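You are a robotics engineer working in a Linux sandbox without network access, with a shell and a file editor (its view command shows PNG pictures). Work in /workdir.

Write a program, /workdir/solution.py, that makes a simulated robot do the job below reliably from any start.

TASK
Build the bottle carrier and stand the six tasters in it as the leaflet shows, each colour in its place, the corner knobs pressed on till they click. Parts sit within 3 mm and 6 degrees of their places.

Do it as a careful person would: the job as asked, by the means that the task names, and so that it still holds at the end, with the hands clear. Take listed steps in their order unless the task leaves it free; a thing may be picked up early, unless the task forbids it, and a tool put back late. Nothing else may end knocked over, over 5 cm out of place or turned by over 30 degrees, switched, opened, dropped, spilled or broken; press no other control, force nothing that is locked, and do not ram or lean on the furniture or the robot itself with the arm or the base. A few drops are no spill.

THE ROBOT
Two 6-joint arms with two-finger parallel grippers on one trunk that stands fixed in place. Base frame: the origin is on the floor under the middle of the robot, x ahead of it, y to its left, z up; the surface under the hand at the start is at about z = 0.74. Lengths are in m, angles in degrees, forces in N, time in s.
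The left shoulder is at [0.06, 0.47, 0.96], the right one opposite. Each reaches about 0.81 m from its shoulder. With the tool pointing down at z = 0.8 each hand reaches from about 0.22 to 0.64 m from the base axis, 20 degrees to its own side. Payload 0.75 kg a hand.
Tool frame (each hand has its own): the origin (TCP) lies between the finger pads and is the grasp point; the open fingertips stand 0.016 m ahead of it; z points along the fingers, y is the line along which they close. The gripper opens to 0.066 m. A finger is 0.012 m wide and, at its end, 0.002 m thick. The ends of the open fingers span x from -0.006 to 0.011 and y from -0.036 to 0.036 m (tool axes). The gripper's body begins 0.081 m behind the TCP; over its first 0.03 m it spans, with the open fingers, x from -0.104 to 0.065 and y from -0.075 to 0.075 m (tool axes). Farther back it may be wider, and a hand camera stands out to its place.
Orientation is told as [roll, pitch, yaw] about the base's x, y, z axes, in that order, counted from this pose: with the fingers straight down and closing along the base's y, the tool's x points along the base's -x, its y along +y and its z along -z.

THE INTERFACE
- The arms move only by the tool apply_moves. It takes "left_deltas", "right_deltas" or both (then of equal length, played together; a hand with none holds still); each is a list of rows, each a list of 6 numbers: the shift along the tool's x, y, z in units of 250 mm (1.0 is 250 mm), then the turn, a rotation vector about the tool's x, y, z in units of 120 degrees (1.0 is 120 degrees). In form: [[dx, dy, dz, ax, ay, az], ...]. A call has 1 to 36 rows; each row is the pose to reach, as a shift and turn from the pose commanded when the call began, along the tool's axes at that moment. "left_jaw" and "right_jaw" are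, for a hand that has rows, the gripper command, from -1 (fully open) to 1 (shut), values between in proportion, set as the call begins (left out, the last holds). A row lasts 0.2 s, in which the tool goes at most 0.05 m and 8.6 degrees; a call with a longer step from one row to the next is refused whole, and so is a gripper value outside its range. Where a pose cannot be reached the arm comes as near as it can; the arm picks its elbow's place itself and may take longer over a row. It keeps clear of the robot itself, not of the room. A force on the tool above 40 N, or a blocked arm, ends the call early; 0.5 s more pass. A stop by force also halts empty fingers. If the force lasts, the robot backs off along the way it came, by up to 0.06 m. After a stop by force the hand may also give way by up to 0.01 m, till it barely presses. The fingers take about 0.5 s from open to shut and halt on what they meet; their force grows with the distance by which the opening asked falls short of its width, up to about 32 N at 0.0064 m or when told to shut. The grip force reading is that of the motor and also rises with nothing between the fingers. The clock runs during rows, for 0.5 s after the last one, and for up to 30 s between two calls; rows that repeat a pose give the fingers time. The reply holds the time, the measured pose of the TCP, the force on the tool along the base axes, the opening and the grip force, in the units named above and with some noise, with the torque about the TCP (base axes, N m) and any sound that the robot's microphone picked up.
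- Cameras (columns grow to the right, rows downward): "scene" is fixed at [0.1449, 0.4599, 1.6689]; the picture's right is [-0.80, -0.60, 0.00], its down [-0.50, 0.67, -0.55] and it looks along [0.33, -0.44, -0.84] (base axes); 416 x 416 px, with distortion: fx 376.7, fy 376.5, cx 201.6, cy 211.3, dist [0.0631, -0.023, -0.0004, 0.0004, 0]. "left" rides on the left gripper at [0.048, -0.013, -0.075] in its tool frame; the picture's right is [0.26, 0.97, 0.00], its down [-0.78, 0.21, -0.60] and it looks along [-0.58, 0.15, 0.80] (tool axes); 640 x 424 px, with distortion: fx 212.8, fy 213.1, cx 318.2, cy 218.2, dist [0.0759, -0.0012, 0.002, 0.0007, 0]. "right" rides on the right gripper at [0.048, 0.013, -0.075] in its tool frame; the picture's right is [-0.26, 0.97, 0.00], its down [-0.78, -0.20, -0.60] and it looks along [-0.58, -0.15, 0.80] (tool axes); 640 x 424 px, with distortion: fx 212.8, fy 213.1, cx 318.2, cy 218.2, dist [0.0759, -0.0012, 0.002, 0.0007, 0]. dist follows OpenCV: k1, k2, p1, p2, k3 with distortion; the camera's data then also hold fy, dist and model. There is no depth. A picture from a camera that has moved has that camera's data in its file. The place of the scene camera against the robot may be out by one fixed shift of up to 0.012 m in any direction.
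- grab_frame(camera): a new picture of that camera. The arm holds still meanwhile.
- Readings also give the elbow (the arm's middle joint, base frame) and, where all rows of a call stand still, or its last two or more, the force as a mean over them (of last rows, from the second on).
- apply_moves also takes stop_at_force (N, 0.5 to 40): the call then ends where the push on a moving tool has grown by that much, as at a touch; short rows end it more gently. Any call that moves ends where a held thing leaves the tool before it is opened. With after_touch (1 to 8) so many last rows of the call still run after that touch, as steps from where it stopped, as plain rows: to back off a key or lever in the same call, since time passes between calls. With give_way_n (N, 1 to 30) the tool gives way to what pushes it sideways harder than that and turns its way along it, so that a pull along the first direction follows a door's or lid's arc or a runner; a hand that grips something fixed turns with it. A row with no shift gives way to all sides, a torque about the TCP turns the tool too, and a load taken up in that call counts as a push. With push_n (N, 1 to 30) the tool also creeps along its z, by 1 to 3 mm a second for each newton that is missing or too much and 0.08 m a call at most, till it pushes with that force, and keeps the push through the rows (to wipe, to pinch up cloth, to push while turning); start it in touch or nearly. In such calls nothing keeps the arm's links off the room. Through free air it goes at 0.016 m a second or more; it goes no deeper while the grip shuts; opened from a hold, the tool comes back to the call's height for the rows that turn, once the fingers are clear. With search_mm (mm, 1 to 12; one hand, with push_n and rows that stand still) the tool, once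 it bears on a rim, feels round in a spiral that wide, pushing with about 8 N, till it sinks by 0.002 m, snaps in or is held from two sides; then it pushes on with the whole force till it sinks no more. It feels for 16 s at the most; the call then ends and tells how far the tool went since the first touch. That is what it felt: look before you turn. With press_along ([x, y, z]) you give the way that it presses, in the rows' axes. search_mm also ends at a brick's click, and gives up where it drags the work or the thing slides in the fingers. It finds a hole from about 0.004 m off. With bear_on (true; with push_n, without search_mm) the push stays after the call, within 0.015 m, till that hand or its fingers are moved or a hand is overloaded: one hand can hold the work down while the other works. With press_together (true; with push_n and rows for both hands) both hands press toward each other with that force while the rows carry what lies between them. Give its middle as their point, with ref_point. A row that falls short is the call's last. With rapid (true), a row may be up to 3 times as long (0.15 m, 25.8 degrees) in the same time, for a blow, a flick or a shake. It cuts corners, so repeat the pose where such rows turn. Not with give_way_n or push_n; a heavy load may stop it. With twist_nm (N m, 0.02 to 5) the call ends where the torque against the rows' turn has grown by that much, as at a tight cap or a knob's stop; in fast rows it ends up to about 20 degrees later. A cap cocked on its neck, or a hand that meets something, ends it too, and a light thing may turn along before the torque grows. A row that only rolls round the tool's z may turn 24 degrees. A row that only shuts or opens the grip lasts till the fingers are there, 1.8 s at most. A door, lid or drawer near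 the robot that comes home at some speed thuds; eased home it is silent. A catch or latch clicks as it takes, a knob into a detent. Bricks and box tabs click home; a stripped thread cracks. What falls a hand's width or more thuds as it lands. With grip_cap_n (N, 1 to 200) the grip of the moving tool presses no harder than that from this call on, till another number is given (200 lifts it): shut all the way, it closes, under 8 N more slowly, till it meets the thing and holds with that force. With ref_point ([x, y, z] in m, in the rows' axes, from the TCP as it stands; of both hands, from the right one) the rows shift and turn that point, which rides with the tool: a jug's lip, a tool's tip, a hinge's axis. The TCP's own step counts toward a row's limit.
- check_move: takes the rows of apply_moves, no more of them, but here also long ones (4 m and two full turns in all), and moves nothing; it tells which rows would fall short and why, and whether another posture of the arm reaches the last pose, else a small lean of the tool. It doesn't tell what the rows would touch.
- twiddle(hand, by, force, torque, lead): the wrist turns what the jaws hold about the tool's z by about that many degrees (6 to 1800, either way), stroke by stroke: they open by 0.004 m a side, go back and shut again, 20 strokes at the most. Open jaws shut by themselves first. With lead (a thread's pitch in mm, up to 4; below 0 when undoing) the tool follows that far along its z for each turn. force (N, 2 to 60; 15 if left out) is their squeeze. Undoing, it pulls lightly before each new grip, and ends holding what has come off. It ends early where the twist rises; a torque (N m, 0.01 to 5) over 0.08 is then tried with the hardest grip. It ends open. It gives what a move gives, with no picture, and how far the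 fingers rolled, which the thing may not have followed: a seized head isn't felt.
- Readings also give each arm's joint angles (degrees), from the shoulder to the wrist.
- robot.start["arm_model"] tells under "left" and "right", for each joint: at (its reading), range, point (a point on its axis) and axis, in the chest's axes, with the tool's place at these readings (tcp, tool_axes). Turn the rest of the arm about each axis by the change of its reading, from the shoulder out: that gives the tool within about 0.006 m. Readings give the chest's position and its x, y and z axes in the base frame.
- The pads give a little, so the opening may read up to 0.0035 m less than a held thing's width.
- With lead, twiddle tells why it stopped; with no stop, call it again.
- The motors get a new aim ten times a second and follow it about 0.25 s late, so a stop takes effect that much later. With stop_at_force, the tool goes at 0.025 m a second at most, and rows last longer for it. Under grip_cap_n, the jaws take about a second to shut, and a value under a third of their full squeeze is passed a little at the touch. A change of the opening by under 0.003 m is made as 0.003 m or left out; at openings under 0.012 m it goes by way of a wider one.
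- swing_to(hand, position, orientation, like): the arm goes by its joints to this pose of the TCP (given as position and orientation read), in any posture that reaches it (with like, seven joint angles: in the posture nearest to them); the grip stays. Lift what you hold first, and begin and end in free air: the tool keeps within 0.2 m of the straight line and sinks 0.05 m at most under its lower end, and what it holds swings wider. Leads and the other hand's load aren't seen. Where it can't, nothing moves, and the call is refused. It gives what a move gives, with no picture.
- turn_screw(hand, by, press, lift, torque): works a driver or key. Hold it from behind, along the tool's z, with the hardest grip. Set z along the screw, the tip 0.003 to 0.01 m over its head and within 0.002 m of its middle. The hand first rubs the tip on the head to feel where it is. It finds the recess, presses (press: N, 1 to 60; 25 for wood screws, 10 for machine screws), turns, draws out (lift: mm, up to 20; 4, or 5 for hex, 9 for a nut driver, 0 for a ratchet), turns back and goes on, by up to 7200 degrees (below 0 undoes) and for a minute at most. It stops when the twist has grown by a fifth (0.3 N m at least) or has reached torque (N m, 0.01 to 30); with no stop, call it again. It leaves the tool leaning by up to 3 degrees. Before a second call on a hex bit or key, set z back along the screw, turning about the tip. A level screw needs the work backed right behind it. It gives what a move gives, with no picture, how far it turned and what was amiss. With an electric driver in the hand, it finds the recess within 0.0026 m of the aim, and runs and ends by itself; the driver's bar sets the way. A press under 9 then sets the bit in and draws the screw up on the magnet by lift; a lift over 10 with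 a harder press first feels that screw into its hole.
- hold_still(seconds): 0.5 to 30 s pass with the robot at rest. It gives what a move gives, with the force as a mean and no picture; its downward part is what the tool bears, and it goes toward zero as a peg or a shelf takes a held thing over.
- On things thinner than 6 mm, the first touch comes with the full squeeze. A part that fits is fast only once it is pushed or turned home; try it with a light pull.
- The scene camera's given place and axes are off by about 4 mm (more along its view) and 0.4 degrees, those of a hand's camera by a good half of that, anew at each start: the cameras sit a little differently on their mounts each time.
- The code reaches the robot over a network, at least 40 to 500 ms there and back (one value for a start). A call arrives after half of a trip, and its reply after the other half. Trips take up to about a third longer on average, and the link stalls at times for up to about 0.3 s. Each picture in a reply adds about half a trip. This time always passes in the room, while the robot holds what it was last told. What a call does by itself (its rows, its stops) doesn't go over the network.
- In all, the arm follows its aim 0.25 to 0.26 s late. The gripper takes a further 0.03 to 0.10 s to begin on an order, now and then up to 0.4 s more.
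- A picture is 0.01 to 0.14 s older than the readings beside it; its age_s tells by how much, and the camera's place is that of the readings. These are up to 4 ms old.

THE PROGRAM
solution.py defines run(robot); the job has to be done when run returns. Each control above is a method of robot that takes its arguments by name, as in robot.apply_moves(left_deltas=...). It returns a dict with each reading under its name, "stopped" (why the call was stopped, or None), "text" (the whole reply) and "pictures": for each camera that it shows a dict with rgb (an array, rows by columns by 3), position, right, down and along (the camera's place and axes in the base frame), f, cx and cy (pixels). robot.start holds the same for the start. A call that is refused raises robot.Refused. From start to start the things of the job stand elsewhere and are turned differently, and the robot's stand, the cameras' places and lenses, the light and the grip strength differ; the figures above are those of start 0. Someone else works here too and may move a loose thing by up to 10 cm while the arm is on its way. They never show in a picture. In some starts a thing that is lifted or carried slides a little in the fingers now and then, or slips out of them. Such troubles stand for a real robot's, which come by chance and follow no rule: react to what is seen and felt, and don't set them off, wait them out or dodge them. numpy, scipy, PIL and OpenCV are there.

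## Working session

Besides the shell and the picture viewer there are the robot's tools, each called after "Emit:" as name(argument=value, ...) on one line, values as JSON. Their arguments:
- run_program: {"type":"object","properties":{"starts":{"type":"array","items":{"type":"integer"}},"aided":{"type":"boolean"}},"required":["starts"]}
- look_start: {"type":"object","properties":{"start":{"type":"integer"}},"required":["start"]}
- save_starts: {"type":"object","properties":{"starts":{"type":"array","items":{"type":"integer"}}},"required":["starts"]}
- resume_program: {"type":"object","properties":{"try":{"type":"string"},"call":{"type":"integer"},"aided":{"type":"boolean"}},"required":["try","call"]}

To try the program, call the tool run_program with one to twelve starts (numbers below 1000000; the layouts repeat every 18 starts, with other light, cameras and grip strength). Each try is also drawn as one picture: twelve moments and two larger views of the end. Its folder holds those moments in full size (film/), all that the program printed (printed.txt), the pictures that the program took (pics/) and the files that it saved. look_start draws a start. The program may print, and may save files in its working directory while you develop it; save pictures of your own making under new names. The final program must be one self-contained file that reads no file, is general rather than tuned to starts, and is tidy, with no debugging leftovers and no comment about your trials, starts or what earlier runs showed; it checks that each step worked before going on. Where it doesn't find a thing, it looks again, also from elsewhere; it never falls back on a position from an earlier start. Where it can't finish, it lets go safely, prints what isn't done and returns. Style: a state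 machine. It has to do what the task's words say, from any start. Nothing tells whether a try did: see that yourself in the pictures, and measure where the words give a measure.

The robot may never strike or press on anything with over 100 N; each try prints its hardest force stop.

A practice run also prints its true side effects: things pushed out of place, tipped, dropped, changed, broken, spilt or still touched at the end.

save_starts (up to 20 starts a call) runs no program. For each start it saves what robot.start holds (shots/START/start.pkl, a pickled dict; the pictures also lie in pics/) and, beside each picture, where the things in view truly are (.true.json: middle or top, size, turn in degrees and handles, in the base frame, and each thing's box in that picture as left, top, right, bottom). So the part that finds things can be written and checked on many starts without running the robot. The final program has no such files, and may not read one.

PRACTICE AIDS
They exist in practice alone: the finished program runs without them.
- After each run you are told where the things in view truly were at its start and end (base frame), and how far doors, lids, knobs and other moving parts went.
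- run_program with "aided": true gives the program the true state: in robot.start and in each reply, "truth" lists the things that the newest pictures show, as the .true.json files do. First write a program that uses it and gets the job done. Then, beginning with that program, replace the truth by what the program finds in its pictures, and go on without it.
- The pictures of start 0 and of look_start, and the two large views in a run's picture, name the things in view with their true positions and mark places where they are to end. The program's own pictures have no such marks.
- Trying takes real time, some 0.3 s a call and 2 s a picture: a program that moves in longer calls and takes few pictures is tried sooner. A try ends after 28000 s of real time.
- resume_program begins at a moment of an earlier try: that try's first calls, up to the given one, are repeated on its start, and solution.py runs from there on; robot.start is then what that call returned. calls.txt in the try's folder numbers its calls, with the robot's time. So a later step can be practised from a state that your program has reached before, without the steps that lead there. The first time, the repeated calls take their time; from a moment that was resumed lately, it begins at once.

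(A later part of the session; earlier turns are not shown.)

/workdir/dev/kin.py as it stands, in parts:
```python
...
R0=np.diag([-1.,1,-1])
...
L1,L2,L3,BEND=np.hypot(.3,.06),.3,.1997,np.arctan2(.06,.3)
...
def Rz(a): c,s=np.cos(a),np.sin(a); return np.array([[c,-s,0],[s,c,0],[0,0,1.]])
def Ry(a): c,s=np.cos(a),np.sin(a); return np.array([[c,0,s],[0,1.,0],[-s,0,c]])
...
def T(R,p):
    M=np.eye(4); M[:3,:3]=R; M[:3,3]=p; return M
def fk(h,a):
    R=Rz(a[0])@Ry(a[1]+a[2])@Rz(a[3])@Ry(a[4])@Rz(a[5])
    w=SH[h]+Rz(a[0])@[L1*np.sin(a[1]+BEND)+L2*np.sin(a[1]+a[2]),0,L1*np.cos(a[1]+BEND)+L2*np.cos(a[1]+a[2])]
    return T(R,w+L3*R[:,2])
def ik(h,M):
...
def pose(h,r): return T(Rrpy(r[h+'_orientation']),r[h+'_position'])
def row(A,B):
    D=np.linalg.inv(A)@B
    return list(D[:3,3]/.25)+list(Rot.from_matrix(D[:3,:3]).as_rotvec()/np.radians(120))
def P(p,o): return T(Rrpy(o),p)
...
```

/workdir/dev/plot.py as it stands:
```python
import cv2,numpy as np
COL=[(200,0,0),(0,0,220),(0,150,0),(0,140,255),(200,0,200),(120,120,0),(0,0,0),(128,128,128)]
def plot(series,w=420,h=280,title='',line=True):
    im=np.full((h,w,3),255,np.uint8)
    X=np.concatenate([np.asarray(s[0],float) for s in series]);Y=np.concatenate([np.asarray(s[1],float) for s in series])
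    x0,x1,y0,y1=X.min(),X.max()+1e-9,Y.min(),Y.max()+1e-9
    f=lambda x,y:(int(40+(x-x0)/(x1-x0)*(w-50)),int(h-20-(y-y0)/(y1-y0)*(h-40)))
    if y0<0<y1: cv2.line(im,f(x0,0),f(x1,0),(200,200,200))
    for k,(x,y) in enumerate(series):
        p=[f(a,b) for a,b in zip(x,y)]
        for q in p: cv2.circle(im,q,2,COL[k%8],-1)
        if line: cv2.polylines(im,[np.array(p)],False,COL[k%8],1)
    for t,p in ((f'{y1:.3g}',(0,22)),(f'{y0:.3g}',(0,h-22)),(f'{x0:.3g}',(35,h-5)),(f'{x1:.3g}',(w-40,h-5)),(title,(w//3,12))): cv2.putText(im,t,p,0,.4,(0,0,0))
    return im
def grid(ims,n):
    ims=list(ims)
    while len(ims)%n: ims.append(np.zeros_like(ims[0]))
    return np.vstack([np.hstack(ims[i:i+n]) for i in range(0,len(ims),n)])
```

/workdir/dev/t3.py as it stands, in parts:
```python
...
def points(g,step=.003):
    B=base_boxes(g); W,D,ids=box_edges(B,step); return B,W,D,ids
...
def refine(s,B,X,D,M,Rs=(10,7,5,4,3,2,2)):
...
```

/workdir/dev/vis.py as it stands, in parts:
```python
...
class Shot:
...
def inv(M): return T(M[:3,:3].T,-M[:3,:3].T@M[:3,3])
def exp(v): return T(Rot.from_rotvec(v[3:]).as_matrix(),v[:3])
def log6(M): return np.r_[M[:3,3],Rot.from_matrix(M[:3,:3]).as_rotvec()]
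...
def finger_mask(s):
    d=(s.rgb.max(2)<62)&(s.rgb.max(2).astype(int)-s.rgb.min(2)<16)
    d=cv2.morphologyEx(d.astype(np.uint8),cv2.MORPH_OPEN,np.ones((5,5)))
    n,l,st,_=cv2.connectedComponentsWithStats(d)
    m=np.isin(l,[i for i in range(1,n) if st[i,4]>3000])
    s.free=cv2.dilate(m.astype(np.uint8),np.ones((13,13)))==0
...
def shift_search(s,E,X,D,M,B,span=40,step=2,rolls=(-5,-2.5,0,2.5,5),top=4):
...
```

```bash
cd /workdir
cat > dev/t6.py <<'EOF'
import sys; sys.path.insert(0,'dev')
from t3 import *
from scipy.optimize import least_squares
F=pickle.load(open('dev/fits.pkl','rb')); g=np.load('dev/g.npy')
B,W,D,ids=points(g,.002); X=B[ids,0]+W*(B[ids,1]-B[ids,0]); out=[]
LL={st:pickle.load(open(f'runs/008_start{st}/log.pkl','rb'))[1:] for st in (0,10)}
for f in F:
    s=Shot(f[4]); finger_mask(s); M,q,n=refine(s,B,X,D,f[6],(4,3,2,2))
    sg=np.sign(LL[f[0]][f[1]][2])*(1 if f[9] else -1); sg[1]=-1 if f[9] else 1
    out.append(dict(st=f[0],k=f[1],h=f[2],r=f[3],O=f[5],M=M,q=q,n=n,second=f[9],C=s.T,sg=sg))
pickle.dump(out,open('dev/fits2.pkl','wb'))
EOF
python3 dev/t6.py
cat > dev/t7.py <<'EOF'
import sys; sys.path.insert(0,'dev')
from vis import *; from plot import *
from scipy.optimize import least_squares
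np.set_printoptions(precision=2,suppress=True,linewidth=200)
F=[f for f in pickle.load(open('dev/fits2.pkl','rb')) if f['q']>.72 and f['n']>200]
U=np.array([1000]*3+[57.3]*3)
for st in (0,10):
  for h in ('left','right'):
    G=[f for f in F if f['st']==st and f['h']==h]
    mounts=np.array([log6(inv(pose(h,f['r']))@f['C']) for f in G]); Hm=exp(np.median(mounts,0))
    print(st,h,len(G),'mount',np.median(mounts,0)*U,mounts.std(0)*U)
    for f in G[:14]:
        Tr=f['C']@inv(Hm); Tt=f['O']@inv(f['M'])@inv(Hm); a=ik(h,Tr)
        print('  ',f['k'],int(f['second']),np.degrees(a).round(0),'dp',(Tt[:3,3]-Tr[:3,3])*1000,'rot',np.degrees(Rot.from_matrix(Tt[:3,:3]@Tr[:3,:3].T).as_rotvec()),'dq',np.degrees(ik(h,Tt)-a))
EOF
python3 dev/t7.py
```

```text
0 left 32 mount [ 47.16 -13.38 -74.44 -31.15 -24.02  72.54] [0.91 1.56 0.57 0.08 0.07 0.04]
   0 0 [ -53.   35.   62.    1.   91. -114.] dp [-0.06 -1.94  1.02] rot [ 2.02 -1.95  1.34] dq [-1.11  0.79 -1.47  2.37  1.24 -2.7 ]
   1 0 [-57.  46.  39.   3.  95. -30.] dp [-5.11 -0.11  1.  ] rot [ 1.67 -1.87  1.9 ] dq [-1.34 -0.3   0.49  2.5   0.43 -3.  ]
   2 0 [ -51.   34.   60.  -13.   69. -139.] dp [0.52 1.34 1.77] rot [ 1.2  -0.37  1.39] dq [-0.39  0.11 -0.8   1.7   0.98 -2.23]
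   2 1 [ -51.   35.   60.  -12.   70. -140.] dp [0.2  0.36 0.38] rot [ 1.59 -0.53  1.26] dq [-0.59  0.47 -1.22  2.06  1.24 -2.4 ]
   3 0 [-51.  30.  69.   0.  84. -38.] dp [-4.48  0.23  0.82] rot [ 1.74 -1.91  1.43] dq [-1.4  -0.5   0.73  2.45  0.04 -3.2 ]
   4 0 [-48.  45.  48.  16.  89.  38.] dp [-2.74  2.77  3.34] rot [ 1.22 -1.48  1.65] dq [-0.67 -0.81  1.22  1.86  0.21 -2.44]
   5 0 [-48.  28.  71. -10.  75. -82.] dp [-3.14 -1.02 -0.65] rot [ 2.12 -1.08  1.19] dq [-1.29  0.19 -0.48  2.6   0.7  -3.04]
   5 1 [-48.  30.  70. -10.  75. -81.] dp [-2.66 -1.33 -0.23] rot [ 2.3  -1.07  1.19] dq [-1.29  0.43 -0.98  2.66  1.13 -3.12]
   6 0 [ -49.   28.   67.  -13.   83. -123.] dp [1.35 0.52 1.3 ] rot [ 1.88 -0.58  1.34] dq [-0.51  0.65 -1.55  1.73  1.49 -2.36]
   7 0 [-49.  38.  60. -11.  89.  80.] dp [-0.87  5.36 -0.24] rot [ 2.29 -1.23  1.24] dq [-0.53 -0.56  0.85  2.18  0.28 -2.18]
   8 0 [ -49.   45.   49.   -7.   91. -118.] dp [ 0.4  -1.86  0.18] rot [ 2.47 -1.3   1.41] dq [-0.97  1.49 -2.92  2.38  2.19 -2.75]
   8 1 [ -49.   47.   49.   -7.   91. -118.] dp [ 0.51 -1.83 -0.11] rot [ 2.53 -1.35  1.32] dq [-0.96  1.53 -2.93  2.34  2.19 -2.75]
   9 0 [-50.  35.  60.  12.  83. -18.] dp [-3.81  0.72  1.96] rot [ 1.27 -1.53  1.44] dq [-1.04 -0.46  0.72  2.1   0.36 -2.64]
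   10 0 [-49.  41.  52. -14.  82.  58.] dp [-2.44  4.56 -1.32] rot [ 2.36 -0.63  1.22] dq [-0.63 -0.41  0.62  2.2   0.67 -2.2 ]
0 right 24 mount [ 47.49  12.39 -75.14 -25.65 -33.39 100.9 ] [0.27 0.23 0.44 0.07 0.07 0.05]
   36 0 [ 58.  40.  57. -13.  75.  88.] dp [-1.42  3.97 -1.17] rot [ 1.38 -1.37 -0.16] dq [ 0.52 -0.83  1.98 -0.76 -2.78  1.49]
   37 0 [ 61.  51.  41. -12.  97.  79.] dp [-1.29  4.1  -2.76] rot [ 1.18 -1.54 -0.25] dq [ 0.56 -1.    2.37 -0.6  -2.91  1.49]
   38 0 [ 55.  51.  35.  -5.  88. 125.] dp [-1.65  3.2  -2.03] rot [ 1.14 -1.25 -0.51] dq [ 0.47 -1.73  3.83 -0.52 -3.63  1.32]
   38 1 [ 54.  52.  36.  -5.  88. 124.] dp [-1.31  3.06 -2.14] rot [ 1.07 -1.2  -0.52] dq [ 0.42 -1.51  3.4  -0.45 -3.35  1.26]
   39 0 [ 52.  50.  41.  14.  76. -63.] dp [-2.11  6.39 -1.14] rot [ 0.89 -1.17 -0.87] dq [ 0.77 -0.56  1.45 -0.64 -2.64  1.07]
   40 0 [ 66.  50.  42. -23.  83.  85.] dp [-2.21  4.86 -0.53] rot [ 1.42 -1.38  0.18] dq [ 0.62 -0.89  2.11 -0.93 -2.62  1.68]
   41 0 [56. 30. 67.  3. 74. 83.] dp [-1.33  4.19 -1.6 ] rot [ 0.87 -1.35 -0.58] dq [ 0.69 -0.47  1.26 -0.85 -2.32  1.28]
   41 1 [55. 31. 66.  4. 73. 82.] dp [-1.26  4.16 -1.71] rot [ 0.87 -1.29 -0.57] dq [ 0.65 -0.45  1.24 -0.78 -2.31  1.22]
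   42 0 [ 56.  32.  68.   4.  69. 147.] dp [-2.87  3.47 -1.98] rot [ 1.07 -1.21 -0.54] dq [ 0.69 -0.79  1.94 -0.63 -2.79  1.18]
   43 0 [ 57.  38.  60. -12.  75.  10.] dp [-1.11  6.11 -0.73] rot [ 1.08 -1.42 -0.14] dq [ 0.69 -0.18  0.7  -0.87 -1.95  1.4 ]
   44 0 [ 41.  35.  72.  41.  51. -12.] dp [ 0.89  3.8  -1.3 ] rot [-0.   -0.84 -0.94] dq [ 0.58  0.07  0.14 -0.66 -1.68  0.89]
   44 1 [ 41.  37.  71.  41.  51. -12.] dp [ 0.53  3.29 -1.42] rot [ 0.07 -0.99 -1.03] dq [ 0.59 -0.16  0.6  -0.51 -2.06  0.67]
   45 0 [52. 44. 56.  5. 57. 92.] dp [-1.22  4.27 -0.79] rot [ 0.87 -1.15 -0.51] dq [ 0.57 -0.37  1.19 -0.81 -2.3   1.17]
   46 0 [58. 33. 66. -9. 68. 52.] dp [-1.65  5.53 -0.25] rot [ 1.1  -1.37 -0.2 ] dq [ 0.73 -0.28  0.86 -1.01 -2.03  1.49]
10 left 28 mount [ 48.66 -11.58 -74.55 -31.15 -24.02  72.47] [1.   0.62 0.33 0.06 0.05 0.04]
   0 0 [ -53.   37.   58.    1.   93. -114.] dp [ -5.31 -11.09  -1.19] rot [-4.25 -0.24  0.7 ] dq [-0.27 -1.65  2.86 -2.47 -4.76 -0.67]
   1 0 [-53.  39.  52.  -0.  94.  13.] dp [ -7.94 -10.94  -1.06] rot [-4.79 -0.68  0.54] dq [-0.52 -2.91  5.24 -2.34 -6.61 -0.8 ]
   2 0 [-39.  32.  67. -16.  71. -27.] dp [-1.6  -8.83  4.26] rot [-3.61 -2.02  1.91] dq [-0.48 -2.2   3.73 -1.76 -5.75 -0.44]
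   2 1 [-39.  34.  68. -17.  71. -27.] dp [-1.28 -8.04  3.51] rot [-3.81 -2.05  2.07] dq [-0.32 -2.34  4.13 -2.11 -6.12 -0.07]
   3 0 [-55.  31.  64.   9.  89.  30.] dp [ -9.43 -10.87  -3.15] rot [-4.82 -0.44  0.05] dq [-0.66 -2.44  4.35 -2.35 -6.   -1.33]
   4 0 [-61.  37.  55.  21.  88. -79.] dp [ -7.94 -12.5   -1.79] rot [-3.66  0.23 -0.7 ] dq [-0.7  -1.02  1.75 -1.85 -3.65 -1.22]
   5 1 [-48.  42.  58.  11.  68. -75.] dp [-5.06 -9.64  1.62] rot [-3.99 -1.13  0.08] dq [-0.45 -2.09  3.92 -1.37 -5.44 -1.24]
   6 0 [-54.  48.  47.   3.  89.  35.] dp [ -9.14 -11.52  -1.71] rot [-4.4  -0.73  0.39] dq [-0.75 -2.93  5.69 -1.96 -6.75 -1.16]
   7 0 [-41.  46.  47. -12.  91. -61.] dp [-2.9  -9.25  0.26] rot [-4.01 -1.76  1.37] dq [-0.24 -3.14  5.92 -2.01 -6.89  0.11]
   8 0 [-52.  29.  69.   6.  76.  20.] dp [ -8.38 -10.92   0.08] rot [-4.75 -0.81  0.34] dq [-0.66 -2.32  4.08 -2.07 -5.95 -1.15]
   8 1 [-52.  31.  70.   6.  76.  21.] dp [ -8.84 -11.07  -0.44] rot [-4.67 -0.83  0.44] dq [-0.74 -2.27  4.03 -1.99 -5.91 -1.28]
   9 0 [-39.  51.  37. -14.  92. -63.] dp [-2.25 -8.19  1.44] rot [-3.86 -1.66  1.36] dq [-0.15 -3.95  7.6  -1.94 -7.53  0.45]
   10 0 [-56.  41.  44.  12.  95.  29.] dp [ -9.31 -10.63  -2.49] rot [-4.65 -0.54 -0.53] dq [-0.67 -3.48  6.49 -2.19 -6.99 -1.59]
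   11 0 [-42.  38.  65. -20.  64.   5.] dp [-0.1  -6.48  5.67] rot [-4.08 -1.5   1.69] dq [-0.02 -2.13  3.86 -2.88 -5.62  1.04]
10 right 23 mount [ 47.53  12.53 -75.   -25.64 -33.39 100.81] [0.22 0.3  0.32 0.07 0.05 0.04]
   36 0 [47. 40. 57.  3. 59. 52.] dp [ 3.96  3.52 -1.34] rot [-1.71 -2.76  3.89] dq [ 0.45  1.01 -1.45 -1.8  -0.11 -3.5 ]
   37 0 [52. 36. 55.  7. 81. 19.] dp [ 2.04  5.42 -2.72] rot [-0.63 -2.58  4.  ] dq [ 0.88  0.9  -1.13 -1.99 -0.53 -3.17]
   38 0 [ 51.  27.  77.  15.  60. -70.] dp [-5.71  3.92 -3.06] rot [-0.59 -3.05  4.13] dq [ 1.41 -0.28  0.96 -1.95 -1.57 -2.76]
   40 0 [ 67.  44.  57. -42.  74.  -5.] dp [-2.76  9.57 -0.77] rot [-2.5  -1.38  4.2 ] dq [ 1.04  0.99 -0.87 -1.89 -0.59 -3.21]
   41 0 [ 55.  32.  68.   4.  70. 146.] dp [ 0.54 -1.62 -4.48] rot [-1.56 -2.61  4.33] dq [ 0.71 -0.06  0.91 -2.46 -0.9  -3.29]
   41 1 [ 55.  33.  69.   4.  70. 146.] dp [ 0.33 -1.75 -4.64] rot [-1.49 -2.63  4.44] dq [ 0.77 -0.1   1.01 -2.59 -1.02 -3.2 ]
   42 0 [ 56.  38.  60. -11.  75.   8.] dp [ 0.49  7.36 -1.86] rot [-1.42 -2.15  4.39] dq [ 1.12  0.91 -0.91 -2.23 -0.64 -2.91]
   43 0 [ 40.  36.  71.  41.  52. -13.] dp [-0.73  4.66 -3.38] rot [-1.15 -4.05  3.06] dq [ 0.97  0.41 -0.6  -2.27 -0.98 -2.72]
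   44 1 [ 54.  50.  36.  -7.  81. -65.] dp [-3.73  6.89 -2.09] rot [-1.85 -1.87  3.92] dq [ 1.27  1.29 -1.88 -1.92  0.6  -3.  ]
   45 0 [57. 33. 66. -9. 68. 51.] dp [ 2.73  4.56 -1.22] rot [-1.26 -2.61  4.52] dq [ 0.68  0.49 -0.24 -2.12 -1.16 -3.44]
   46 0 [ 54.  48.  37.  -4.  98. -62.] dp [-4.31  5.43 -3.7 ] rot [-0.7  -1.61  3.91] dq [ 1.35 -0.32  1.4  -1.84 -1.66 -2.56]
   47 0 [ 63.  39.  68. -29.  67. -12.] dp [-2.97  8.74 -1.95] rot [-1.91 -1.7   4.59] dq [ 1.24  0.78 -0.38 -2.15 -0.79 -2.7 ]
   47 1 [ 63.  41.  68. -28.  68. -13.] dp [-3.04  8.48 -2.23] rot [-1.79 -1.58  4.62] dq [ 1.25  0.75 -0.31 -2.16 -0.83 -2.6 ]
   48 0 [ 58.  33.  65. -10.  65.  -9.] dp [-2.3   7.49 -1.28] rot [-1.44 -2.76  4.27] dq [ 1.26  0.54 -0.26 -2.3  -0.99 -2.7 ]
```

```bash
cd /workdir; cat > dev/t8.py <<'EOF'
import sys; sys.path.insert(0,'dev')
from vis import *; from plot import *
from scipy.optimize import least_squares
np.set_printoptions(precision=2,suppress=True,linewidth=200)
F=[f for f in pickle.load(open('dev/fits2.pkl','rb')) if f['q']>.72 and f['n']>200]
U=np.array([1000]*3+[57.3]*3)
def lever(a):
    z=Ry(a[1]+a[2])@Rz(a[3])@Ry(a[4])
    return np.sin(a[1]+BEND),np.sin(a[1]+a[2]),z[0,2]
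for st in (0,10):
  for h in ('left','right'):
    G=[f for f in F if f['st']==st and f['h']==h]
    Rm=exp(np.median([log6(inv(pose(h,f['r']))@f['C']) for f in G],0))[:3,:3]
    A=np.vstack([np.c_[pose(h,f['r'])[:3,:3],np.eye(3)] for f in G]); b=np.concatenate([f['C'][:3,3]-pose(h,f['r'])[:3,3] for f in G])
    c=np.linalg.lstsq(A,b,rcond=None)[0]; print(st,h,'mount',c*1000,'res',(b-A@c).std()*1000)
    Hm=T(Rm,[.0475,-.0125 if h=='left' else .0125,-.075])
    for f in G: f['a']=ik(h,f['C']@inv(Hm))
    for mode in (0,1,2,3):
        def res(x):
            o=[]
            for f in G:
                a=f['a']; l=lever(a); d=x[:6].copy()
                if mode&1: d+=x[15:21]*f['sg']
                if mode&2: d[1]+=x[21]*(l[0]-.7); d[2]+=x[22]*l[2]; d[4]+=x[23]*l[2]; d[3]+=x[24]*np.sin(a[3])*np.sin(a[4])
                Ct=fk(h,a+d)@Hm@exp(x[6:12]); O=f['O']@exp([x[12],x[13],0,0,0,x[14]])
                E=inv(f['M'])@inv(Ct)@O@T(np.eye(3),[0,0,0]); e=log6(T(np.eye(3),[0,0,-.04])@E@T(np.eye(3),[0,0,.04]))
                o.append(e*U*[1,1,1,3,3,3])
            return np.r_[np.concatenate(o),x[:6]*57.3/6,x[6:12]*U/[3,3,3,.4,.4,.4],x[12:15]*[1000,1000,57.3]/.4,x[15:]*57.3/3]
        r=least_squares(res,np.zeros(25),loss='soft_l1',f_scale=.5); x=r.x; e=r.fun[:6*len(G)].reshape(-1,6)/[1,1,1,3,3,3]
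        print('  mode',mode,'dq',np.degrees(x[:6]),'mount',x[6:12]*U,'base',x[12:15]*[1000,1000,57.3],'\n        ex',np.degrees(x[15:]),'rms',np.sqrt((e**2).mean(0)))
EOF
python3 dev/t8.py
```

```text
0 left mount [ 47.7  -12.66 -75.03   1.9   -0.45  -0.65] res 0.28171387721828944
  mode 0 dq [-0.77  0.24 -0.17  2.21  0.62 -2.34] mount [-1.17 -1.08 -3.88 -0.08 -0.05 -0.03] base [-0.    0.04 -0.11] 
        ex [0. 0. 0. 0. 0. 0. 0. 0. 0. 0.] rms [0.25 0.25 0.52 0.19 0.21 0.09]
  mode 1 dq [-0.77  0.25 -0.16  2.21  0.62 -2.34] mount [-1.18 -1.07 -3.92 -0.08 -0.05 -0.03] base [-0.    0.04 -0.11] 
        ex [-0.   -0.01  0.    0.01  0.    0.02  0.    0.    0.    0.  ] rms [0.24 0.24 0.52 0.19 0.21 0.09]
  mode 2 dq [-0.77  0.2  -0.16  2.21  0.63 -2.35] mount [-1.19 -1.23 -3.68 -0.07 -0.05 -0.03] base [-0.01  0.06 -0.1 ] 
        ex [-0.    0.    0.    0.   -0.    0.    0.11 -0.    0.18 -0.01] rms [0.24 0.25 0.51 0.19 0.21 0.09]
  mode 3 dq [-0.77  0.21 -0.16  2.21  0.63 -2.35] mount [-1.19 -1.23 -3.7  -0.07 -0.05 -0.03] base [-0.01  0.06 -0.1 ] 
        ex [-0.   -0.01  0.    0.01  0.    0.02  0.1  -0.02  0.19 -0.02] rms [0.24 0.23 0.51 0.19 0.21 0.09]
0 right mount [ 47.6   12.63 -75.19   0.17  -0.36  -0.22] res 0.26719662006226647
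  mode 0 dq [ 0.54 -0.04  0.18 -0.66 -1.65  0.8 ] mount [-0.32 -0.03  2.33 -0.02  0.    0.01] base [2.29 0.13 0.29] 
        ex [0. 0. 0. 0. 0. 0. 0. 0. 0. 0.] rms [0.21 0.24 0.38 0.12 0.15 0.1 ]
  mode 1 dq [ 0.54 -0.05  0.19 -0.65 -1.65  0.8 ] mount [-0.31 -0.05  2.35 -0.03  0.    0.01] base [2.25 0.13 0.29] 
        ex [ 0. -0. -0.  0.  0. -0.  0.  0.  0.  0.] rms [0.21 0.24 0.37 0.13 0.15 0.1 ]
  mode 2 dq [ 0.59 -0.29  0.46 -0.66 -1.68  0.81] mount [-0.38 -0.37  2.79 -0.03  0.01  0.02] base [1.36 0.13 0.33] 
        ex [-0.    0.   -0.    0.   -0.   -0.    0.28 -0.   -0.02 -0.16] rms [0.2  0.28 0.38 0.14 0.16 0.1 ]
  mode 3 dq [ 0.59 -0.3   0.48 -0.66 -1.69  0.8 ] mount [-0.37 -0.4   2.82 -0.03  0.01  0.02] base [1.32 0.13 0.34] 
        ex [ 0.01 -0.   -0.    0.    0.   -0.    0.28 -0.   -0.01 -0.17] rms [0.2  0.27 0.38 0.14 0.16 0.11]
10 left mount [ 47.68 -12.64 -75.24   0.26   1.49  -0.68] res 0.17458012223774932
  mode 0 dq [ 0.12  0.1  -0.02 -2.26 -3.71  0.49] mount [-1.23 -0.22 -0.13 -0.35 -0.04 -0.01] base [ 9.83 -0.08 -0.72] 
        ex [0. 0. 0. 0. 0. 0. 0. 0. 0. 0.] rms [0.39 0.49 0.51 0.22 0.19 0.22]
  mode 1 dq [ 0.11  0.07  0.02 -2.26 -3.72  0.5 ] mount [-1.22 -0.2  -0.14 -0.35 -0.04 -0.01] base [ 9.72 -0.08 -0.74] 
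        ex [ 0.01  0.01 -0.01  0.01 -0.   -0.02  0.    0.    0.    0.  ] rms [0.38 0.48 0.52 0.22 0.19 0.22]
  mode 2 dq [ 0.05 -0.25  0.26 -2.21 -3.63  0.44] mount [-1.07 -1.07  1.22 -0.33 -0.07 -0.03] base [ 8.62 -0.08 -0.75] 
        ex [ 0.    0.   -0.   -0.    0.   -0.    0.18 -0.03  0.11 -0.55] rms [0.37 0.45 0.48 0.24 0.21 0.19]
  mode 3 dq [ 0.05 -0.26  0.27 -2.22 -3.64  0.45] mount [-1.07 -1.05  1.21 -0.33 -0.07 -0.03] base [ 8.59 -0.08 -0.76] 
        ex [ 0.    0.01 -0.01 -0.   -0.   -0.01  0.17  0.01  0.07 -0.54] rms [0.35 0.44 0.49 0.24 0.2  0.19]
10 right mount [ 47.74  12.54 -74.95   0.29   0.19   0.06] res 0.22238164908008187
  mode 0 dq [ 0.82  0.04  0.38 -1.95 -0.84 -3.4 ] mount [ 2.96  2.12  3.09 -0.24 -0.01 -0.05] base [0.04 0.11 0.21] 
        ex [0. 0. 0. 0. 0. 0. 0. 0. 0. 0.] rms [0.55 0.18 0.7  0.29 0.21 0.1 ]
  mode 1 dq [ 0.83  0.06  0.37 -1.96 -0.84 -3.39] mount [ 2.93  2.12  3.09 -0.24 -0.01 -0.04] base [0.04 0.12 0.21] 
        ex [-0.   -0.02  0.01  0.01 -0.   -0.    0.    0.    0.    0.  ] rms [0.54 0.16 0.71 0.28 0.2  0.1 ]
  mode 2 dq [ 0.83  0.06  0.43 -1.97 -0.89 -3.39] mount [ 2.89  2.09  3.01 -0.25 -0.   -0.04] base [0.03 0.09 0.22] 
        ex [-0.    0.    0.   -0.   -0.   -0.   -0.13 -0.3   0.24 -0.05] rms [0.52 0.17 0.71 0.29 0.2  0.1 ]
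  mode 3 dq [ 0.84  0.07  0.44 -1.99 -0.89 -3.38] mount [ 2.85  2.09  3.01 -0.25  0.   -0.04] base [0.03 0.09 0.22] 
        ex [ 0.   -0.02  0.01  0.   -0.01  0.01 -0.1  -0.3   0.22 -0.05] rms [0.52 0.15 0.72 0.29 0.2  0.09]
```

```bash
cd /workdir; python3 - <<'EOF'
s=open('dev/t8.py').read()
s=s.replace("for mode in (0,1,2,3)","for mode in (0,2)").replace("Ct=fk(h,a+d)@Hm","Ct=exp(np.r_[x[15:18],x[18:20],0])@fk(h,a+d)@Hm").replace("x[6:12]*U/[3,3,3,.4,.4,.4]","x[6:12]*U/[30,30,30,.4,.4,.4]").replace("x[15:]*57.3/3","x[15:18]*1000/30,x[18:21]*57.3/.01,x[21:]*57.3/3").replace("np.degrees(x[15:])","x[15:18]*1000,np.degrees(x[18:])")
open('dev/t8.py','w').write(s)
EOF
python3 dev/t8.py
```

```text
0 left mount [ 47.7  -12.66 -75.03   1.9   -0.45  -0.65] res 0.28171387721828944
  mode 0 dq [-0.64  0.17 -0.11  2.21  0.64 -2.31] mount [-1.17 -1.05 -3.96 -0.08 -0.04 -0.04] base [0. 0. 0.] 
        ex [-0.76 -1.06 -0.45] [ 0. -0.  0.  0.  0.  0.  0.] rms [0.25 0.23 0.53 0.19 0.21 0.09]
  mode 2 dq [-0.65 -0.03  0.06  2.2   0.65 -2.32] mount [-1.15 -1.2  -3.72 -0.08 -0.04 -0.04] base [0. 0. 0.] 
        ex [-0.31 -1.46 -0.96] [ 0.   -0.   -0.    0.25  0.01  0.13 -0.04] rms [0.27 0.22 0.51 0.19 0.21 0.08]
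0 right mount [ 47.6   12.63 -75.19   0.17  -0.36  -0.22] res 0.26719662006226647
  mode 0 dq [ 0.29  0.11 -0.25 -0.68 -1.47  0.84] mount [-0.    0.37  2.08 -0.   -0.05 -0.03] base [ 0.   -0.    0.01] 
        ex [-5.17 -0.34 -1.44] [-0. -0.  0.  0.  0.  0.  0.] rms [0.24 0.19 0.33 0.11 0.15 0.07]
  mode 2 dq [ 0.29  0.06 -0.21 -0.68 -1.47  0.84] mount [-0.01  0.35  2.11 -0.   -0.05 -0.03] base [ 0.   -0.    0.01] 
        ex [-5.1  -0.23 -1.59] [-0.   -0.   -0.    0.04  0.    0.   -0.02] rms [0.23 0.19 0.33 0.11 0.15 0.07]
10 left mount [ 47.68 -12.64 -75.24   0.26   1.49  -0.68] res 0.17458012223774932
  mode 0 dq [ 0.83  0.06 -0.36 -2.26 -3.45  0.51] mount [-1.54  0.5  -0.77 -0.3   0.01  0.01] base [ 0.    0.   -0.02] 
        ex [-14.83   0.03  -3.13] [-0.  0.  0.  0.  0.  0.  0.] rms [0.33 0.41 0.52 0.22 0.18 0.19]
  mode 2 dq [ 0.82  0.09 -0.36 -2.24 -3.49  0.48] mount [-1.5  -0.3   0.35 -0.29  0.01  0.01] base [ 0.    0.   -0.02] 
        ex [-14.89   0.28  -1.49] [-0.    0.    0.   -0.07  0.    0.08 -0.27] rms [0.28 0.39 0.5  0.23 0.17 0.19]
10 right mount [ 47.74  12.54 -74.95   0.29   0.19   0.06] res 0.22238164908008187
  mode 0 dq [ 0.57 -0.03  0.25 -1.95 -0.74 -3.48] mount [ 2.9   2.48  2.88 -0.21 -0.01 -0.02] base [ 0. -0.  0.] 
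        ex [-2.48  1.13 -1.83] [-0. -0.  0.  0.  0.  0.  0.] rms [0.51 0.22 0.7  0.31 0.2  0.08]
  mode 2 dq [ 0.57 -0.05  0.33 -1.96 -0.74 -3.48] mount [ 2.84  2.84  2.21 -0.23 -0.   -0.01] base [ 0. -0.  0.] 
        ex [-2.29  1.42 -2.75] [-0.   -0.   -0.   -0.16 -0.31  0.15  0.08] rms [0.5  0.2  0.7  0.31 0.2  0.08]
```

```bash
cd /workdir
cat > dev/t2.py <<'EOF'
import sys; sys.path.insert(0,'dev')
from vis import *; from plot import *
np.set_printoptions(precision=2,suppress=True,linewidth=200)
A=[];E=[];S=[]
for st in (0,10):
  L=pickle.load(open(f'runs/008_start{st}/log.pkl','rb'))[1:]
  for h,a,s,r1,g1,r2,g2 in L:
        for r,sg in ((r1,-np.sign(s)),(r2,np.sign(s))):
            sg=sg.copy(); sg[1]=1 if r is r1 else -1
            A.append(a);E.append(np.degrees(ik(h,pose(h,r))-a));S.append(sg)
A,E,S=map(np.array,(A,E,S))
reach=L1*np.sin(A[:,1]+BEND)+L2*np.sin(A[:,1]+A[:,2]); zx=np.array([(Ry(a[1]+a[2])@Rz(a[3])@Ry(a[4]))[0,2] for a in A]); o=np.ones(len(A))
for j,M in ((1,np.c_[o,S[:,1],reach-.5,S[:,1]*(reach-.5),zx]),(2,np.c_[o,S[:,2],S[:,1],zx,reach-.5]),(4,np.c_[o,S[:,4],zx,S[:,1],S[:,2]]),(0,np.c_[o,S[:,0]]),(3,np.c_[o,S[:,3]]),(5,np.c_[o,S[:,5]])):
    c=np.linalg.lstsq(M,E[:,j],rcond=None)[0]; print('j',j,c,'res',(E[:,j]-M@c).std().round(2))
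print(reach.min(),reach.max())
EOF
python3 dev/t2.py
```

```text
j 1 [ 1.16 -0.75  2.27 -1.59  0.1 ] res 0.22
j 2 [ 0.71 -0.36  0.01  0.05  1.31] res 0.42
j 4 [-0.1  -0.12  0.37 -0.01 -0.02] res 0.26
j 0 [ 0.04 -0.21] res 0.11
j 3 [ 0.01 -0.13] res 0.16
j 5 [ 0.03 -0.29] res 0.17
0.2846040730490892 0.5720535033969069
```

```bash
cd /workdir
cat > dev/arm.py <<'EOF'
def inv(M): return T(M[:3,:3].T,-M[:3,:3].T@M[:3,3])
def exp(v): return T(Rot.from_rotvec(v[3:]).as_matrix(),v[:3])
def log6(M): return np.r_[M[:3,3],Rot.from_matrix(M[:3,:3]).as_rotvec()]
def tr(x,y,z): return T(np.eye(3),[x,y,z])
def slack(a):
    reach=L1*np.sin(a[1]+BEND)+L2*np.sin(a[1]+a[2]); zx=(Ry(a[1]+a[2])@Rz(a[3])@Ry(a[4]))[0,2]
    return np.radians([0,2.3*reach,.6,0,.37*zx-.1,0]),np.radians([.24,1.5*reach,.33,.13,.12,.29])
class Arm:
    def __init__(s,robot,h,p,dq=np.zeros(6),shift=np.zeros(3)):
        s.robot,s.h,s.dq,s.shift=robot,h,dq,shift
        s.take(robot.swing_to(hand=h,position=p,orientation=[0,0,0])); s.C=P(p,[0,0,0]); s.bias=np.zeros(6); s.goal=s.a.copy()
    def take(s,r):
        s.r=r; s.a=ik(s.h,pose(s.h,r))
    def tool(s): return tr(*s.shift)@fk(s.h,s.a+s.dq)
    def solve(s,M): return ik(s.h,tr(*-s.shift)@M)-s.dq
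    def send(s,aims,jaw=None,**kw):
        seq=[]; last=s.C
        for q in aims:
            N=fk(s.h,q); d=log6(inv(last)@N); n=int(max(np.linalg.norm(d[:3])/.048,np.linalg.norm(d[3:])/.145))+1
            seq+=[last@exp(d*k/n) for k in range(1,n+1)]; last=N
        while seq:
            part,seq=seq[:36],seq[36:]; k=dict(kw); k[s.h+'_deltas']=[row(s.C,N) for N in part]
            if jaw is not None: k[s.h+'_jaw']=jaw
            s.take(s.robot.apply_moves(**k)); s.C=part[-1]
            if s.r['stopped']: print('STOP',s.r['text'])
    def follow(s,qs,jaw=None,**kw):
        aims=[]; last=s.a; way=np.zeros(6)
        for q in qs:
            sag,dead=slack(q); d=q-last; way=np.where(np.abs(d)>np.radians(.03),np.sign(d),way); last=np.where(np.abs(d)>np.radians(.03),q,last)
            aims.append(q-sag-s.bias+way*dead)
        s.send(aims+aims[-1:],jaw,**kw); s.goal=qs[-1]
    def line(s,M,step=.03,jaw=None,**kw):
        A=s.tool(); d=log6(T(A[:3,:3].T@M[:3,:3],M[:3,3]-A[:3,3])); n=int(max(np.linalg.norm(d[:3])/step,np.linalg.norm(d[3:])/.13))+1
        s.follow([s.solve(T(A[:3,:3]@Rot.from_rotvec(d[3:]*k/n).as_matrix(),A[:3,3]+d[:3]*k/n)) for k in range(1,n+1)],jaw,**kw)
    def err(s,M):
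        A=s.tool(); return np.r_[(A[:3,3]-M[:3,3])*1000,np.degrees(Rot.from_matrix(A[:3,:3]@M[:3,:3].T).as_rotvec())]
    def settle(s,M,n=3,tol=.6,say=False):
        for k in range(n):
            e=s.err(M)
            if say: print('   err',k,e,np.degrees(s.a-s.goal))
            if np.linalg.norm(e[:3])<tol and np.linalg.norm(e[3:])<.6: return
            s.bias+=.5*(s.a-s.goal); s.follow([s.solve(M)])
        if say: print('   err',n,s.err(M),np.degrees(s.a-s.goal))
    def jaw(s,w,**kw):
        s.take(s.robot.apply_moves(**{s.h+'_deltas':[[0]*6]*2,s.h+'_jaw':float(np.clip(1-w/.033,-1,1))},**kw)); return s.r[s.h+'_gripper_width']
    def pic(s): return s.robot.grab_frame(camera=s.h)['pictures'][s.h]
def D(p,yaw,tilt=0): return T(Rz(np.radians(yaw))@R0@Ry(np.radians(tilt)),p)
EOF
cat dev/kin.py dev/arm.py > solution.py; cat >> solution.py <<'EOF'
def run(robot):
    np.set_printoptions(precision=2,suppress=True,linewidth=200)
    log=[]
    L=Arm(robot,'left',[.3,.3,1.0],np.radians([-0.64,0.17,-0.11,2.21,0.64,-2.31]),np.array([-.76,-1.06,-.45])/1000)
    R=Arm(robot,'right',[.3,-.3,1.0],np.radians([.29,.11,-.25,-.68,-1.47,.84]),np.array([-5.2,-.3,-1.4])/1000)
    def snap(A,tag): log.append((tag,A.h,A.r,A.pic(),A.tool()))
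    for w in (.066,.04,.02,.006,0):
        print(w,L.jaw(w)); snap(L,f'w{w}')
    B=T(Rz(np.radians(22)),[.419,.043,.74])
    for name,x,top,H,tgt,yaw in (('end',.584,.81,.06,[-.081,0],90),('slat',.404,.78,.03,[0,.0543],0)):
        G=D([x,.336,top-.004],-90)
        L.line(tr(0,0,.09)@G,jaw=1-.024/.033); L.line(tr(0,0,.03)@G,.02); L.settle(tr(0,0,.03)@G,say=True); snap(L,name+' pre')
        L.line(G,.01); L.settle(G,say=True); print(L.jaw(0),L.r['left_gripper_force']); snap(L,name+' grip')
        L.line(tr(0,0,.13)@G,.02); snap(L,name+' up')
        Q=B@D(tgt+[.084+H],-yaw)
        L.line(tr(0,0,.03)@Q); L.line(Q,.01); L.settle(Q,say=True); snap(L,name+' over')
        V=D([.36,-.11,.93],60,-25); R.line(V); snap(R,name+' side'); R.line(D([.3,-.3,1.0],0))
        Q=tr(0,0,-.012)@Q; L.line(Q,.004); L.settle(Q,say=True); snap(L,name+' low')
        L.line(tr(0,0,.04)@Q); L.line(tr(0,0,.13)@G); L.line(tr(0,0,.02)@G,.02); L.settle(tr(0,0,.02)@G,say=True); L.line(G,.005); print(L.err(G)); L.jaw(.024); L.line(tr(0,0,.09)@G,.02)
    pickle.dump(log,open('log.pkl','wb'))
EOF
```

```text
(no output)
```

Emit:
run_program(starts=[0], aided=true)

```text
start 0: the program ran to its end; ended at 129 s after 81 calls; force stops 0; side effects: none; picture: runs/009_start0/film.png
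truly, at the start (base frame, m): carrier base middle [0.419, 0.043, 0.782], turned 22.0 degrees; side slat middle [0.332, 0.337, 0.765], turned -90.0 degrees; side slat middle [0.368, 0.337, 0.765], turned -90.0 degrees; side slat middle [0.404, 0.337, 0.765], turned -90.0 degrees; side slat middle [0.44, 0.337, 0.765], turned -90.0 degrees; long divider middle [0.476, 0.337, 0.772], turned -90.0 degrees; short divider middle [0.512, 0.336, 0.772], turned -90.0 degrees; short divider middle [0.548, 0.336, 0.772], turned -90.0 degrees; end board middle [0.584, 0.336, 0.78], turned -90.0 degrees; end board middle [0.62, 0.336, 0.78], turned -90.0 degrees; berry taster bottle middle [0.625, -0.239, 0.788], turned 167.0 degrees; ginger taster bottle middle [0.465, -0.302, 0.798], turned 130.0 degrees; lime taster bottle middle [0.544, -0.379, 0.798], turned 40.0 degrees; lime taster bottle middle [0.425, -0.23, 0.798], turned -108.0 degrees; ginger taster bottle middle [0.621, -0.387, 0.788], turned -149.0 degrees; berry taster bottle middle [0.286, -0.166, 0.788], turned 64.0 degrees
truly, at the end (base frame, m): carrier base middle [0.419, 0.043, 0.782], turned 22.0 degrees; side slat middle [0.334, 0.337, 0.765], turned -90.0 degrees; side slat middle [0.369, 0.337, 0.765], turned -90.0 degrees; side slat middle [0.405, 0.337, 0.765], turned -90.0 degrees; side slat middle [0.441, 0.337, 0.765], turned -90.0 degrees; long divider middle [0.477, 0.337, 0.772], turned -90.0 degrees; short divider middle [0.514, 0.337, 0.772], turned -90.0 degrees; short divider middle [0.55, 0.337, 0.772], turned -90.0 degrees; end board middle [0.586, 0.335, 0.78], turned -90.0 degrees; end board middle [0.621, 0.337, 0.78], turned -90.0 degrees; berry taster bottle middle [0.625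, -0.239, 0.788], turned 167.0 degrees; ginger taster bottle middle [0.465, -0.302, 0.798], turned 130.0 degrees; lime taster bottle middle [0.544, -0.379, 0.798], turned 40.0 degrees; lime taster bottle middle [0.425, -0.23, 0.798], turned -108.0 degrees; ginger taster bottle middle [0.621, -0.387, 0.788], turned -149.0 degrees; berry taster bottle middle [0.286, -0.166, 0.788], turned 64.0 degrees
 -0.26 -0.3   0.22]
   err 3 [-0.1   1.12  0.47  0.26  0.24  0.06] [ 0.04  0.1  -0.3   0.21  0.49 -0.09]
0.0048 32.3
   err 0 [-0.95 -0.51  0.08 -0.01 -0.18 -0.11] [-0.17 -0.11  0.18  0.16 -0.17 -0.09]
   err 1 [ 0.13  0.92 -1.24  0.23  0.33  0.2 ] [ 0.12  0.21 -0.14 -0.16  0.3  -0.05]
   err 2 [ 1.42  0.39  1.05 -0.23 -0.16  0.19] [ 0.15 -0.18  0.13  0.01 -0.22 -0.04]
   err 3 [ 0.24  0.7   0.97  0.06 -0.06  0.1 ] [ 0.03 -0.15  0.08  0.08  0.09 -0.08]
   err 0 [-0.1   0.09 -0.51  0.33  0.06  0.04] [-0.05  0.25 -0.37  0.13  0.42 -0.12]
   err 0 [ 1.64  1.1   1.04 -0.01 -0.05 -0.15] [ 0.16  0.18 -0.55 -0.    0.32  0.3 ]
   err 1 [ 0.84  1.1  -1.26 -0.01  0.05 -0.16] [ 0.14  0.26 -0.24 -0.03  0.03  0.31]
   err 2 [-0.55  0.6   0.64 -0.02 -0.07  0.44] [ 0.05 -0.26  0.37  0.   -0.18 -0.39]
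   err 3 [-0.74  0.22 -0.44  0.09  0.13  0.14] [-0.02 -0.02  0.13  0.06  0.04 -0.17]
[-0.09 -0.16  0.37  0.28  0.44 -0.14]
   err 0 [ 4.1  -0.84  1.76 -0.   -0.06  0.  ] [ 0.1   0.29 -0.99  0.03  0.65  0.08]
   err 1 [ 1.77 -0.59 -0.35 -0.13 -0.25  0.08] [ 0.03  0.17 -0.2  -0.04 -0.25 -0.03]
   err 2 [-0.56  0.96 -0.1   0.28  0.04 -0.12] [-0.03 -0.04  0.1   0.36  0.08 -0.17]
   err 3 [ 0.41  0.33 -0.12  0.08 -0.15 -0.12] [ 0.   -0.    0.04  0.18 -0.15 -0.01]
   err 0 [ 0.16 -0.79  1.73 -0.15 -0.11  0.06] [-0.05 -0.27  0.01 -0.16  0.11  0.01]
   err 1 [ 0.06 -0.31  0.24 -0.06 -0.11 -0.04] [-0.03 -0.07  0.06 -0.02 -0.11  0.03]
0.0048 31.5
   err 0 [-2.31 -0.61 -0.56 -0.    0.07 -0.44] [-0.22 -0.14  0.36 -0.06 -0.18  0.25]
   err 1 [-1.48  0.19 -1.42  0.4   0.1  -0.04] [-0.19  0.14  0.04  0.21  0.19 -0.22]
   err 2 [ 0.76 -1.54  0.81 -0.41 -0.29 -0.14] [-0.03 -0.08 -0.03 -0.06 -0.39  0.13]
   err 3 [-1.01  0.6  -0.66  0.14  0.22  0.26] [-0.01  0.    0.13 -0.07  0.12 -0.25]
   err 0 [-0.09  1.06 -1.06  0.23  0.28 -0.09] [ 0.1   0.17 -0.08 -0.06  0.28  0.21]
   err 1 [-0.09  1.63 -1.84  0.13 -0.08  0.49] [ 0.06 -0.06  0.5   0.16 -0.4  -0.49]
   err 2 [-0.98  1.75 -1.14  0.26  0.18  0.1 ] [ 0.04 -0.07  0.37  0.04  0.02 -0.07]
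   err 3 [-0.09  0.65 -0.06  0.07  0.12  0.01] [ 0.06 -0.01  0.03 -0.04  0.11  0.07]
   err 0 [ 1.64 -0.91  1.86  0.03 -0.33 -0.55] [-0.12 -0.16 -0.24  0.22  0.1   0.27]
   err 1 [ 0.42 -0.51  0.56 -0.07 -0.15  0.24] [-0.05 -0.08 -0.02 -0.01 -0.07 -0.28]
   err 2 [-0.48  0.84 -0.53  0.05  0.36 -0.06] [ 0.14  0.14 -0.11 -0.12  0.32  0.29]
   err 3 [-0.17  1.23 -0.42  0.15  0.26 -0.06] [ 0.14  0.12 -0.09  0.07  0.27  0.16]
[ 2.19 -0.36  8.92 -0.34 -0.62  0.39]
```

```bash
cd /workdir; cat > dev/show.py <<'EOF'
import sys,pickle,glob; sys.path.insert(0,'dev')
from plot import *
d=sorted(glob.glob('runs/*'))[-1] if sys.argv[1]=='-' else sys.argv[1]
L=pickle.load(open(d+'/log.pkl','rb')); ims=[]
print([(i,l[0]) for i,l in enumerate(L)])
for i in map(int,sys.argv[2:]):
    im=np.ascontiguousarray(L[i][3]['rgb'][::-1,::-1,::-1]); im=(255*(im/255.)**.8).astype(np.uint8); cv2.putText(im,f'{i} {L[i][0]}',(5,415),0,.6,(255,255,0),2); ims.append(im)
cv2.imwrite('v/a.png',grid(ims,2))
EOF
python3 dev/show.py - 5 7 9 10 11 13; head -20 $(ls -d runs/*|tail -1)/printed.txt
```

```text
[(0, 'w0.066'), (1, 'w0.04'), (2, 'w0.02'), (3, 'w0.006'), (4, 'w0'), (5, 'end pre'), (6, 'end grip'), (7, 'end up'), (8, 'end over'), (9, 'end side'), (10, 'end low'), (11, 'slat pre'), (12, 'slat grip'), (13, 'slat up'), (14, 'slat over'), (15, 'slat side'), (16, 'slat low')]
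0.066 0.0659
0.04 0.04
0.02 0.02
0.006 0.0059
0 0.0
   err 0 [-1.42 -0.52 -0.85  0.01  0.24 -0.12] [-0.07 -0.03  0.24 -0.05  0.03  0.06]
   err 1 [ 0.29 -0.73 -0.04  0.11  0.13 -0.1 ] [-0.09  0.23 -0.44  0.08  0.36 -0.01]
   err 2 [-0.41 -0.54  0.36  0.1  -0.07 -0.01] [-0.11 -0.12  0.16  0.12 -0.08 -0.13]
   err 3 [-1.12  0.28 -0.25  0.01  0.25 -0.22] [ 0.02 -0.05  0.15 -0.05  0.14  0.25]
   err 0 [-0.73  0.12 -0.17 -0.04  0.26 -0.15] [ 0.03  0.04 -0.04 -0.11  0.24  0.22]
   err 1 [ 0.68  0.77 -1.26  0.04 -0.26  0.14] [ 0.06  0.03  0.2   0.11 -0.47 -0.12]
   err 2 [-0.64 -0.11 -0.09 -0.25 -0.04 -0.06] [ 0.06 -0.2   0.4  -0.26 -0.3   0.22]
   err 3 [-0.1   1.12  0.47  0.26  0.24  0.06] [ 0.04  0.1  -0.3   0.21  0.49 -0.09]
0.0048 32.3
   err 0 [-0.95 -0.51  0.08 -0.01 -0.18 -0.11] [-0.17 -0.11  0.18  0.16 -0.17 -0.09]
   err 1 [ 0.13  0.92 -1.24  0.23  0.33  0.2 ] [ 0.12  0.21 -0.14 -0.16  0.3  -0.05]
   err 2 [ 1.42  0.39  1.05 -0.23 -0.16  0.19] [ 0.15 -0.18  0.13  0.01 -0.22 -0.04]
   err 3 [ 0.24  0.7   0.97  0.06 -0.06  0.1 ] [ 0.03 -0.15  0.08  0.08  0.09 -0.08]
   err 0 [-0.1   0.09 -0.51  0.33  0.06  0.04] [-0.05  0.25 -0.37  0.13  0.42 -0.12]
   err 0 [ 1.64  1.1   1.04 -0.01 -0.05 -0.15] [ 0.16  0.18 -0.55 -0.    0.32  0.3 ]
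```

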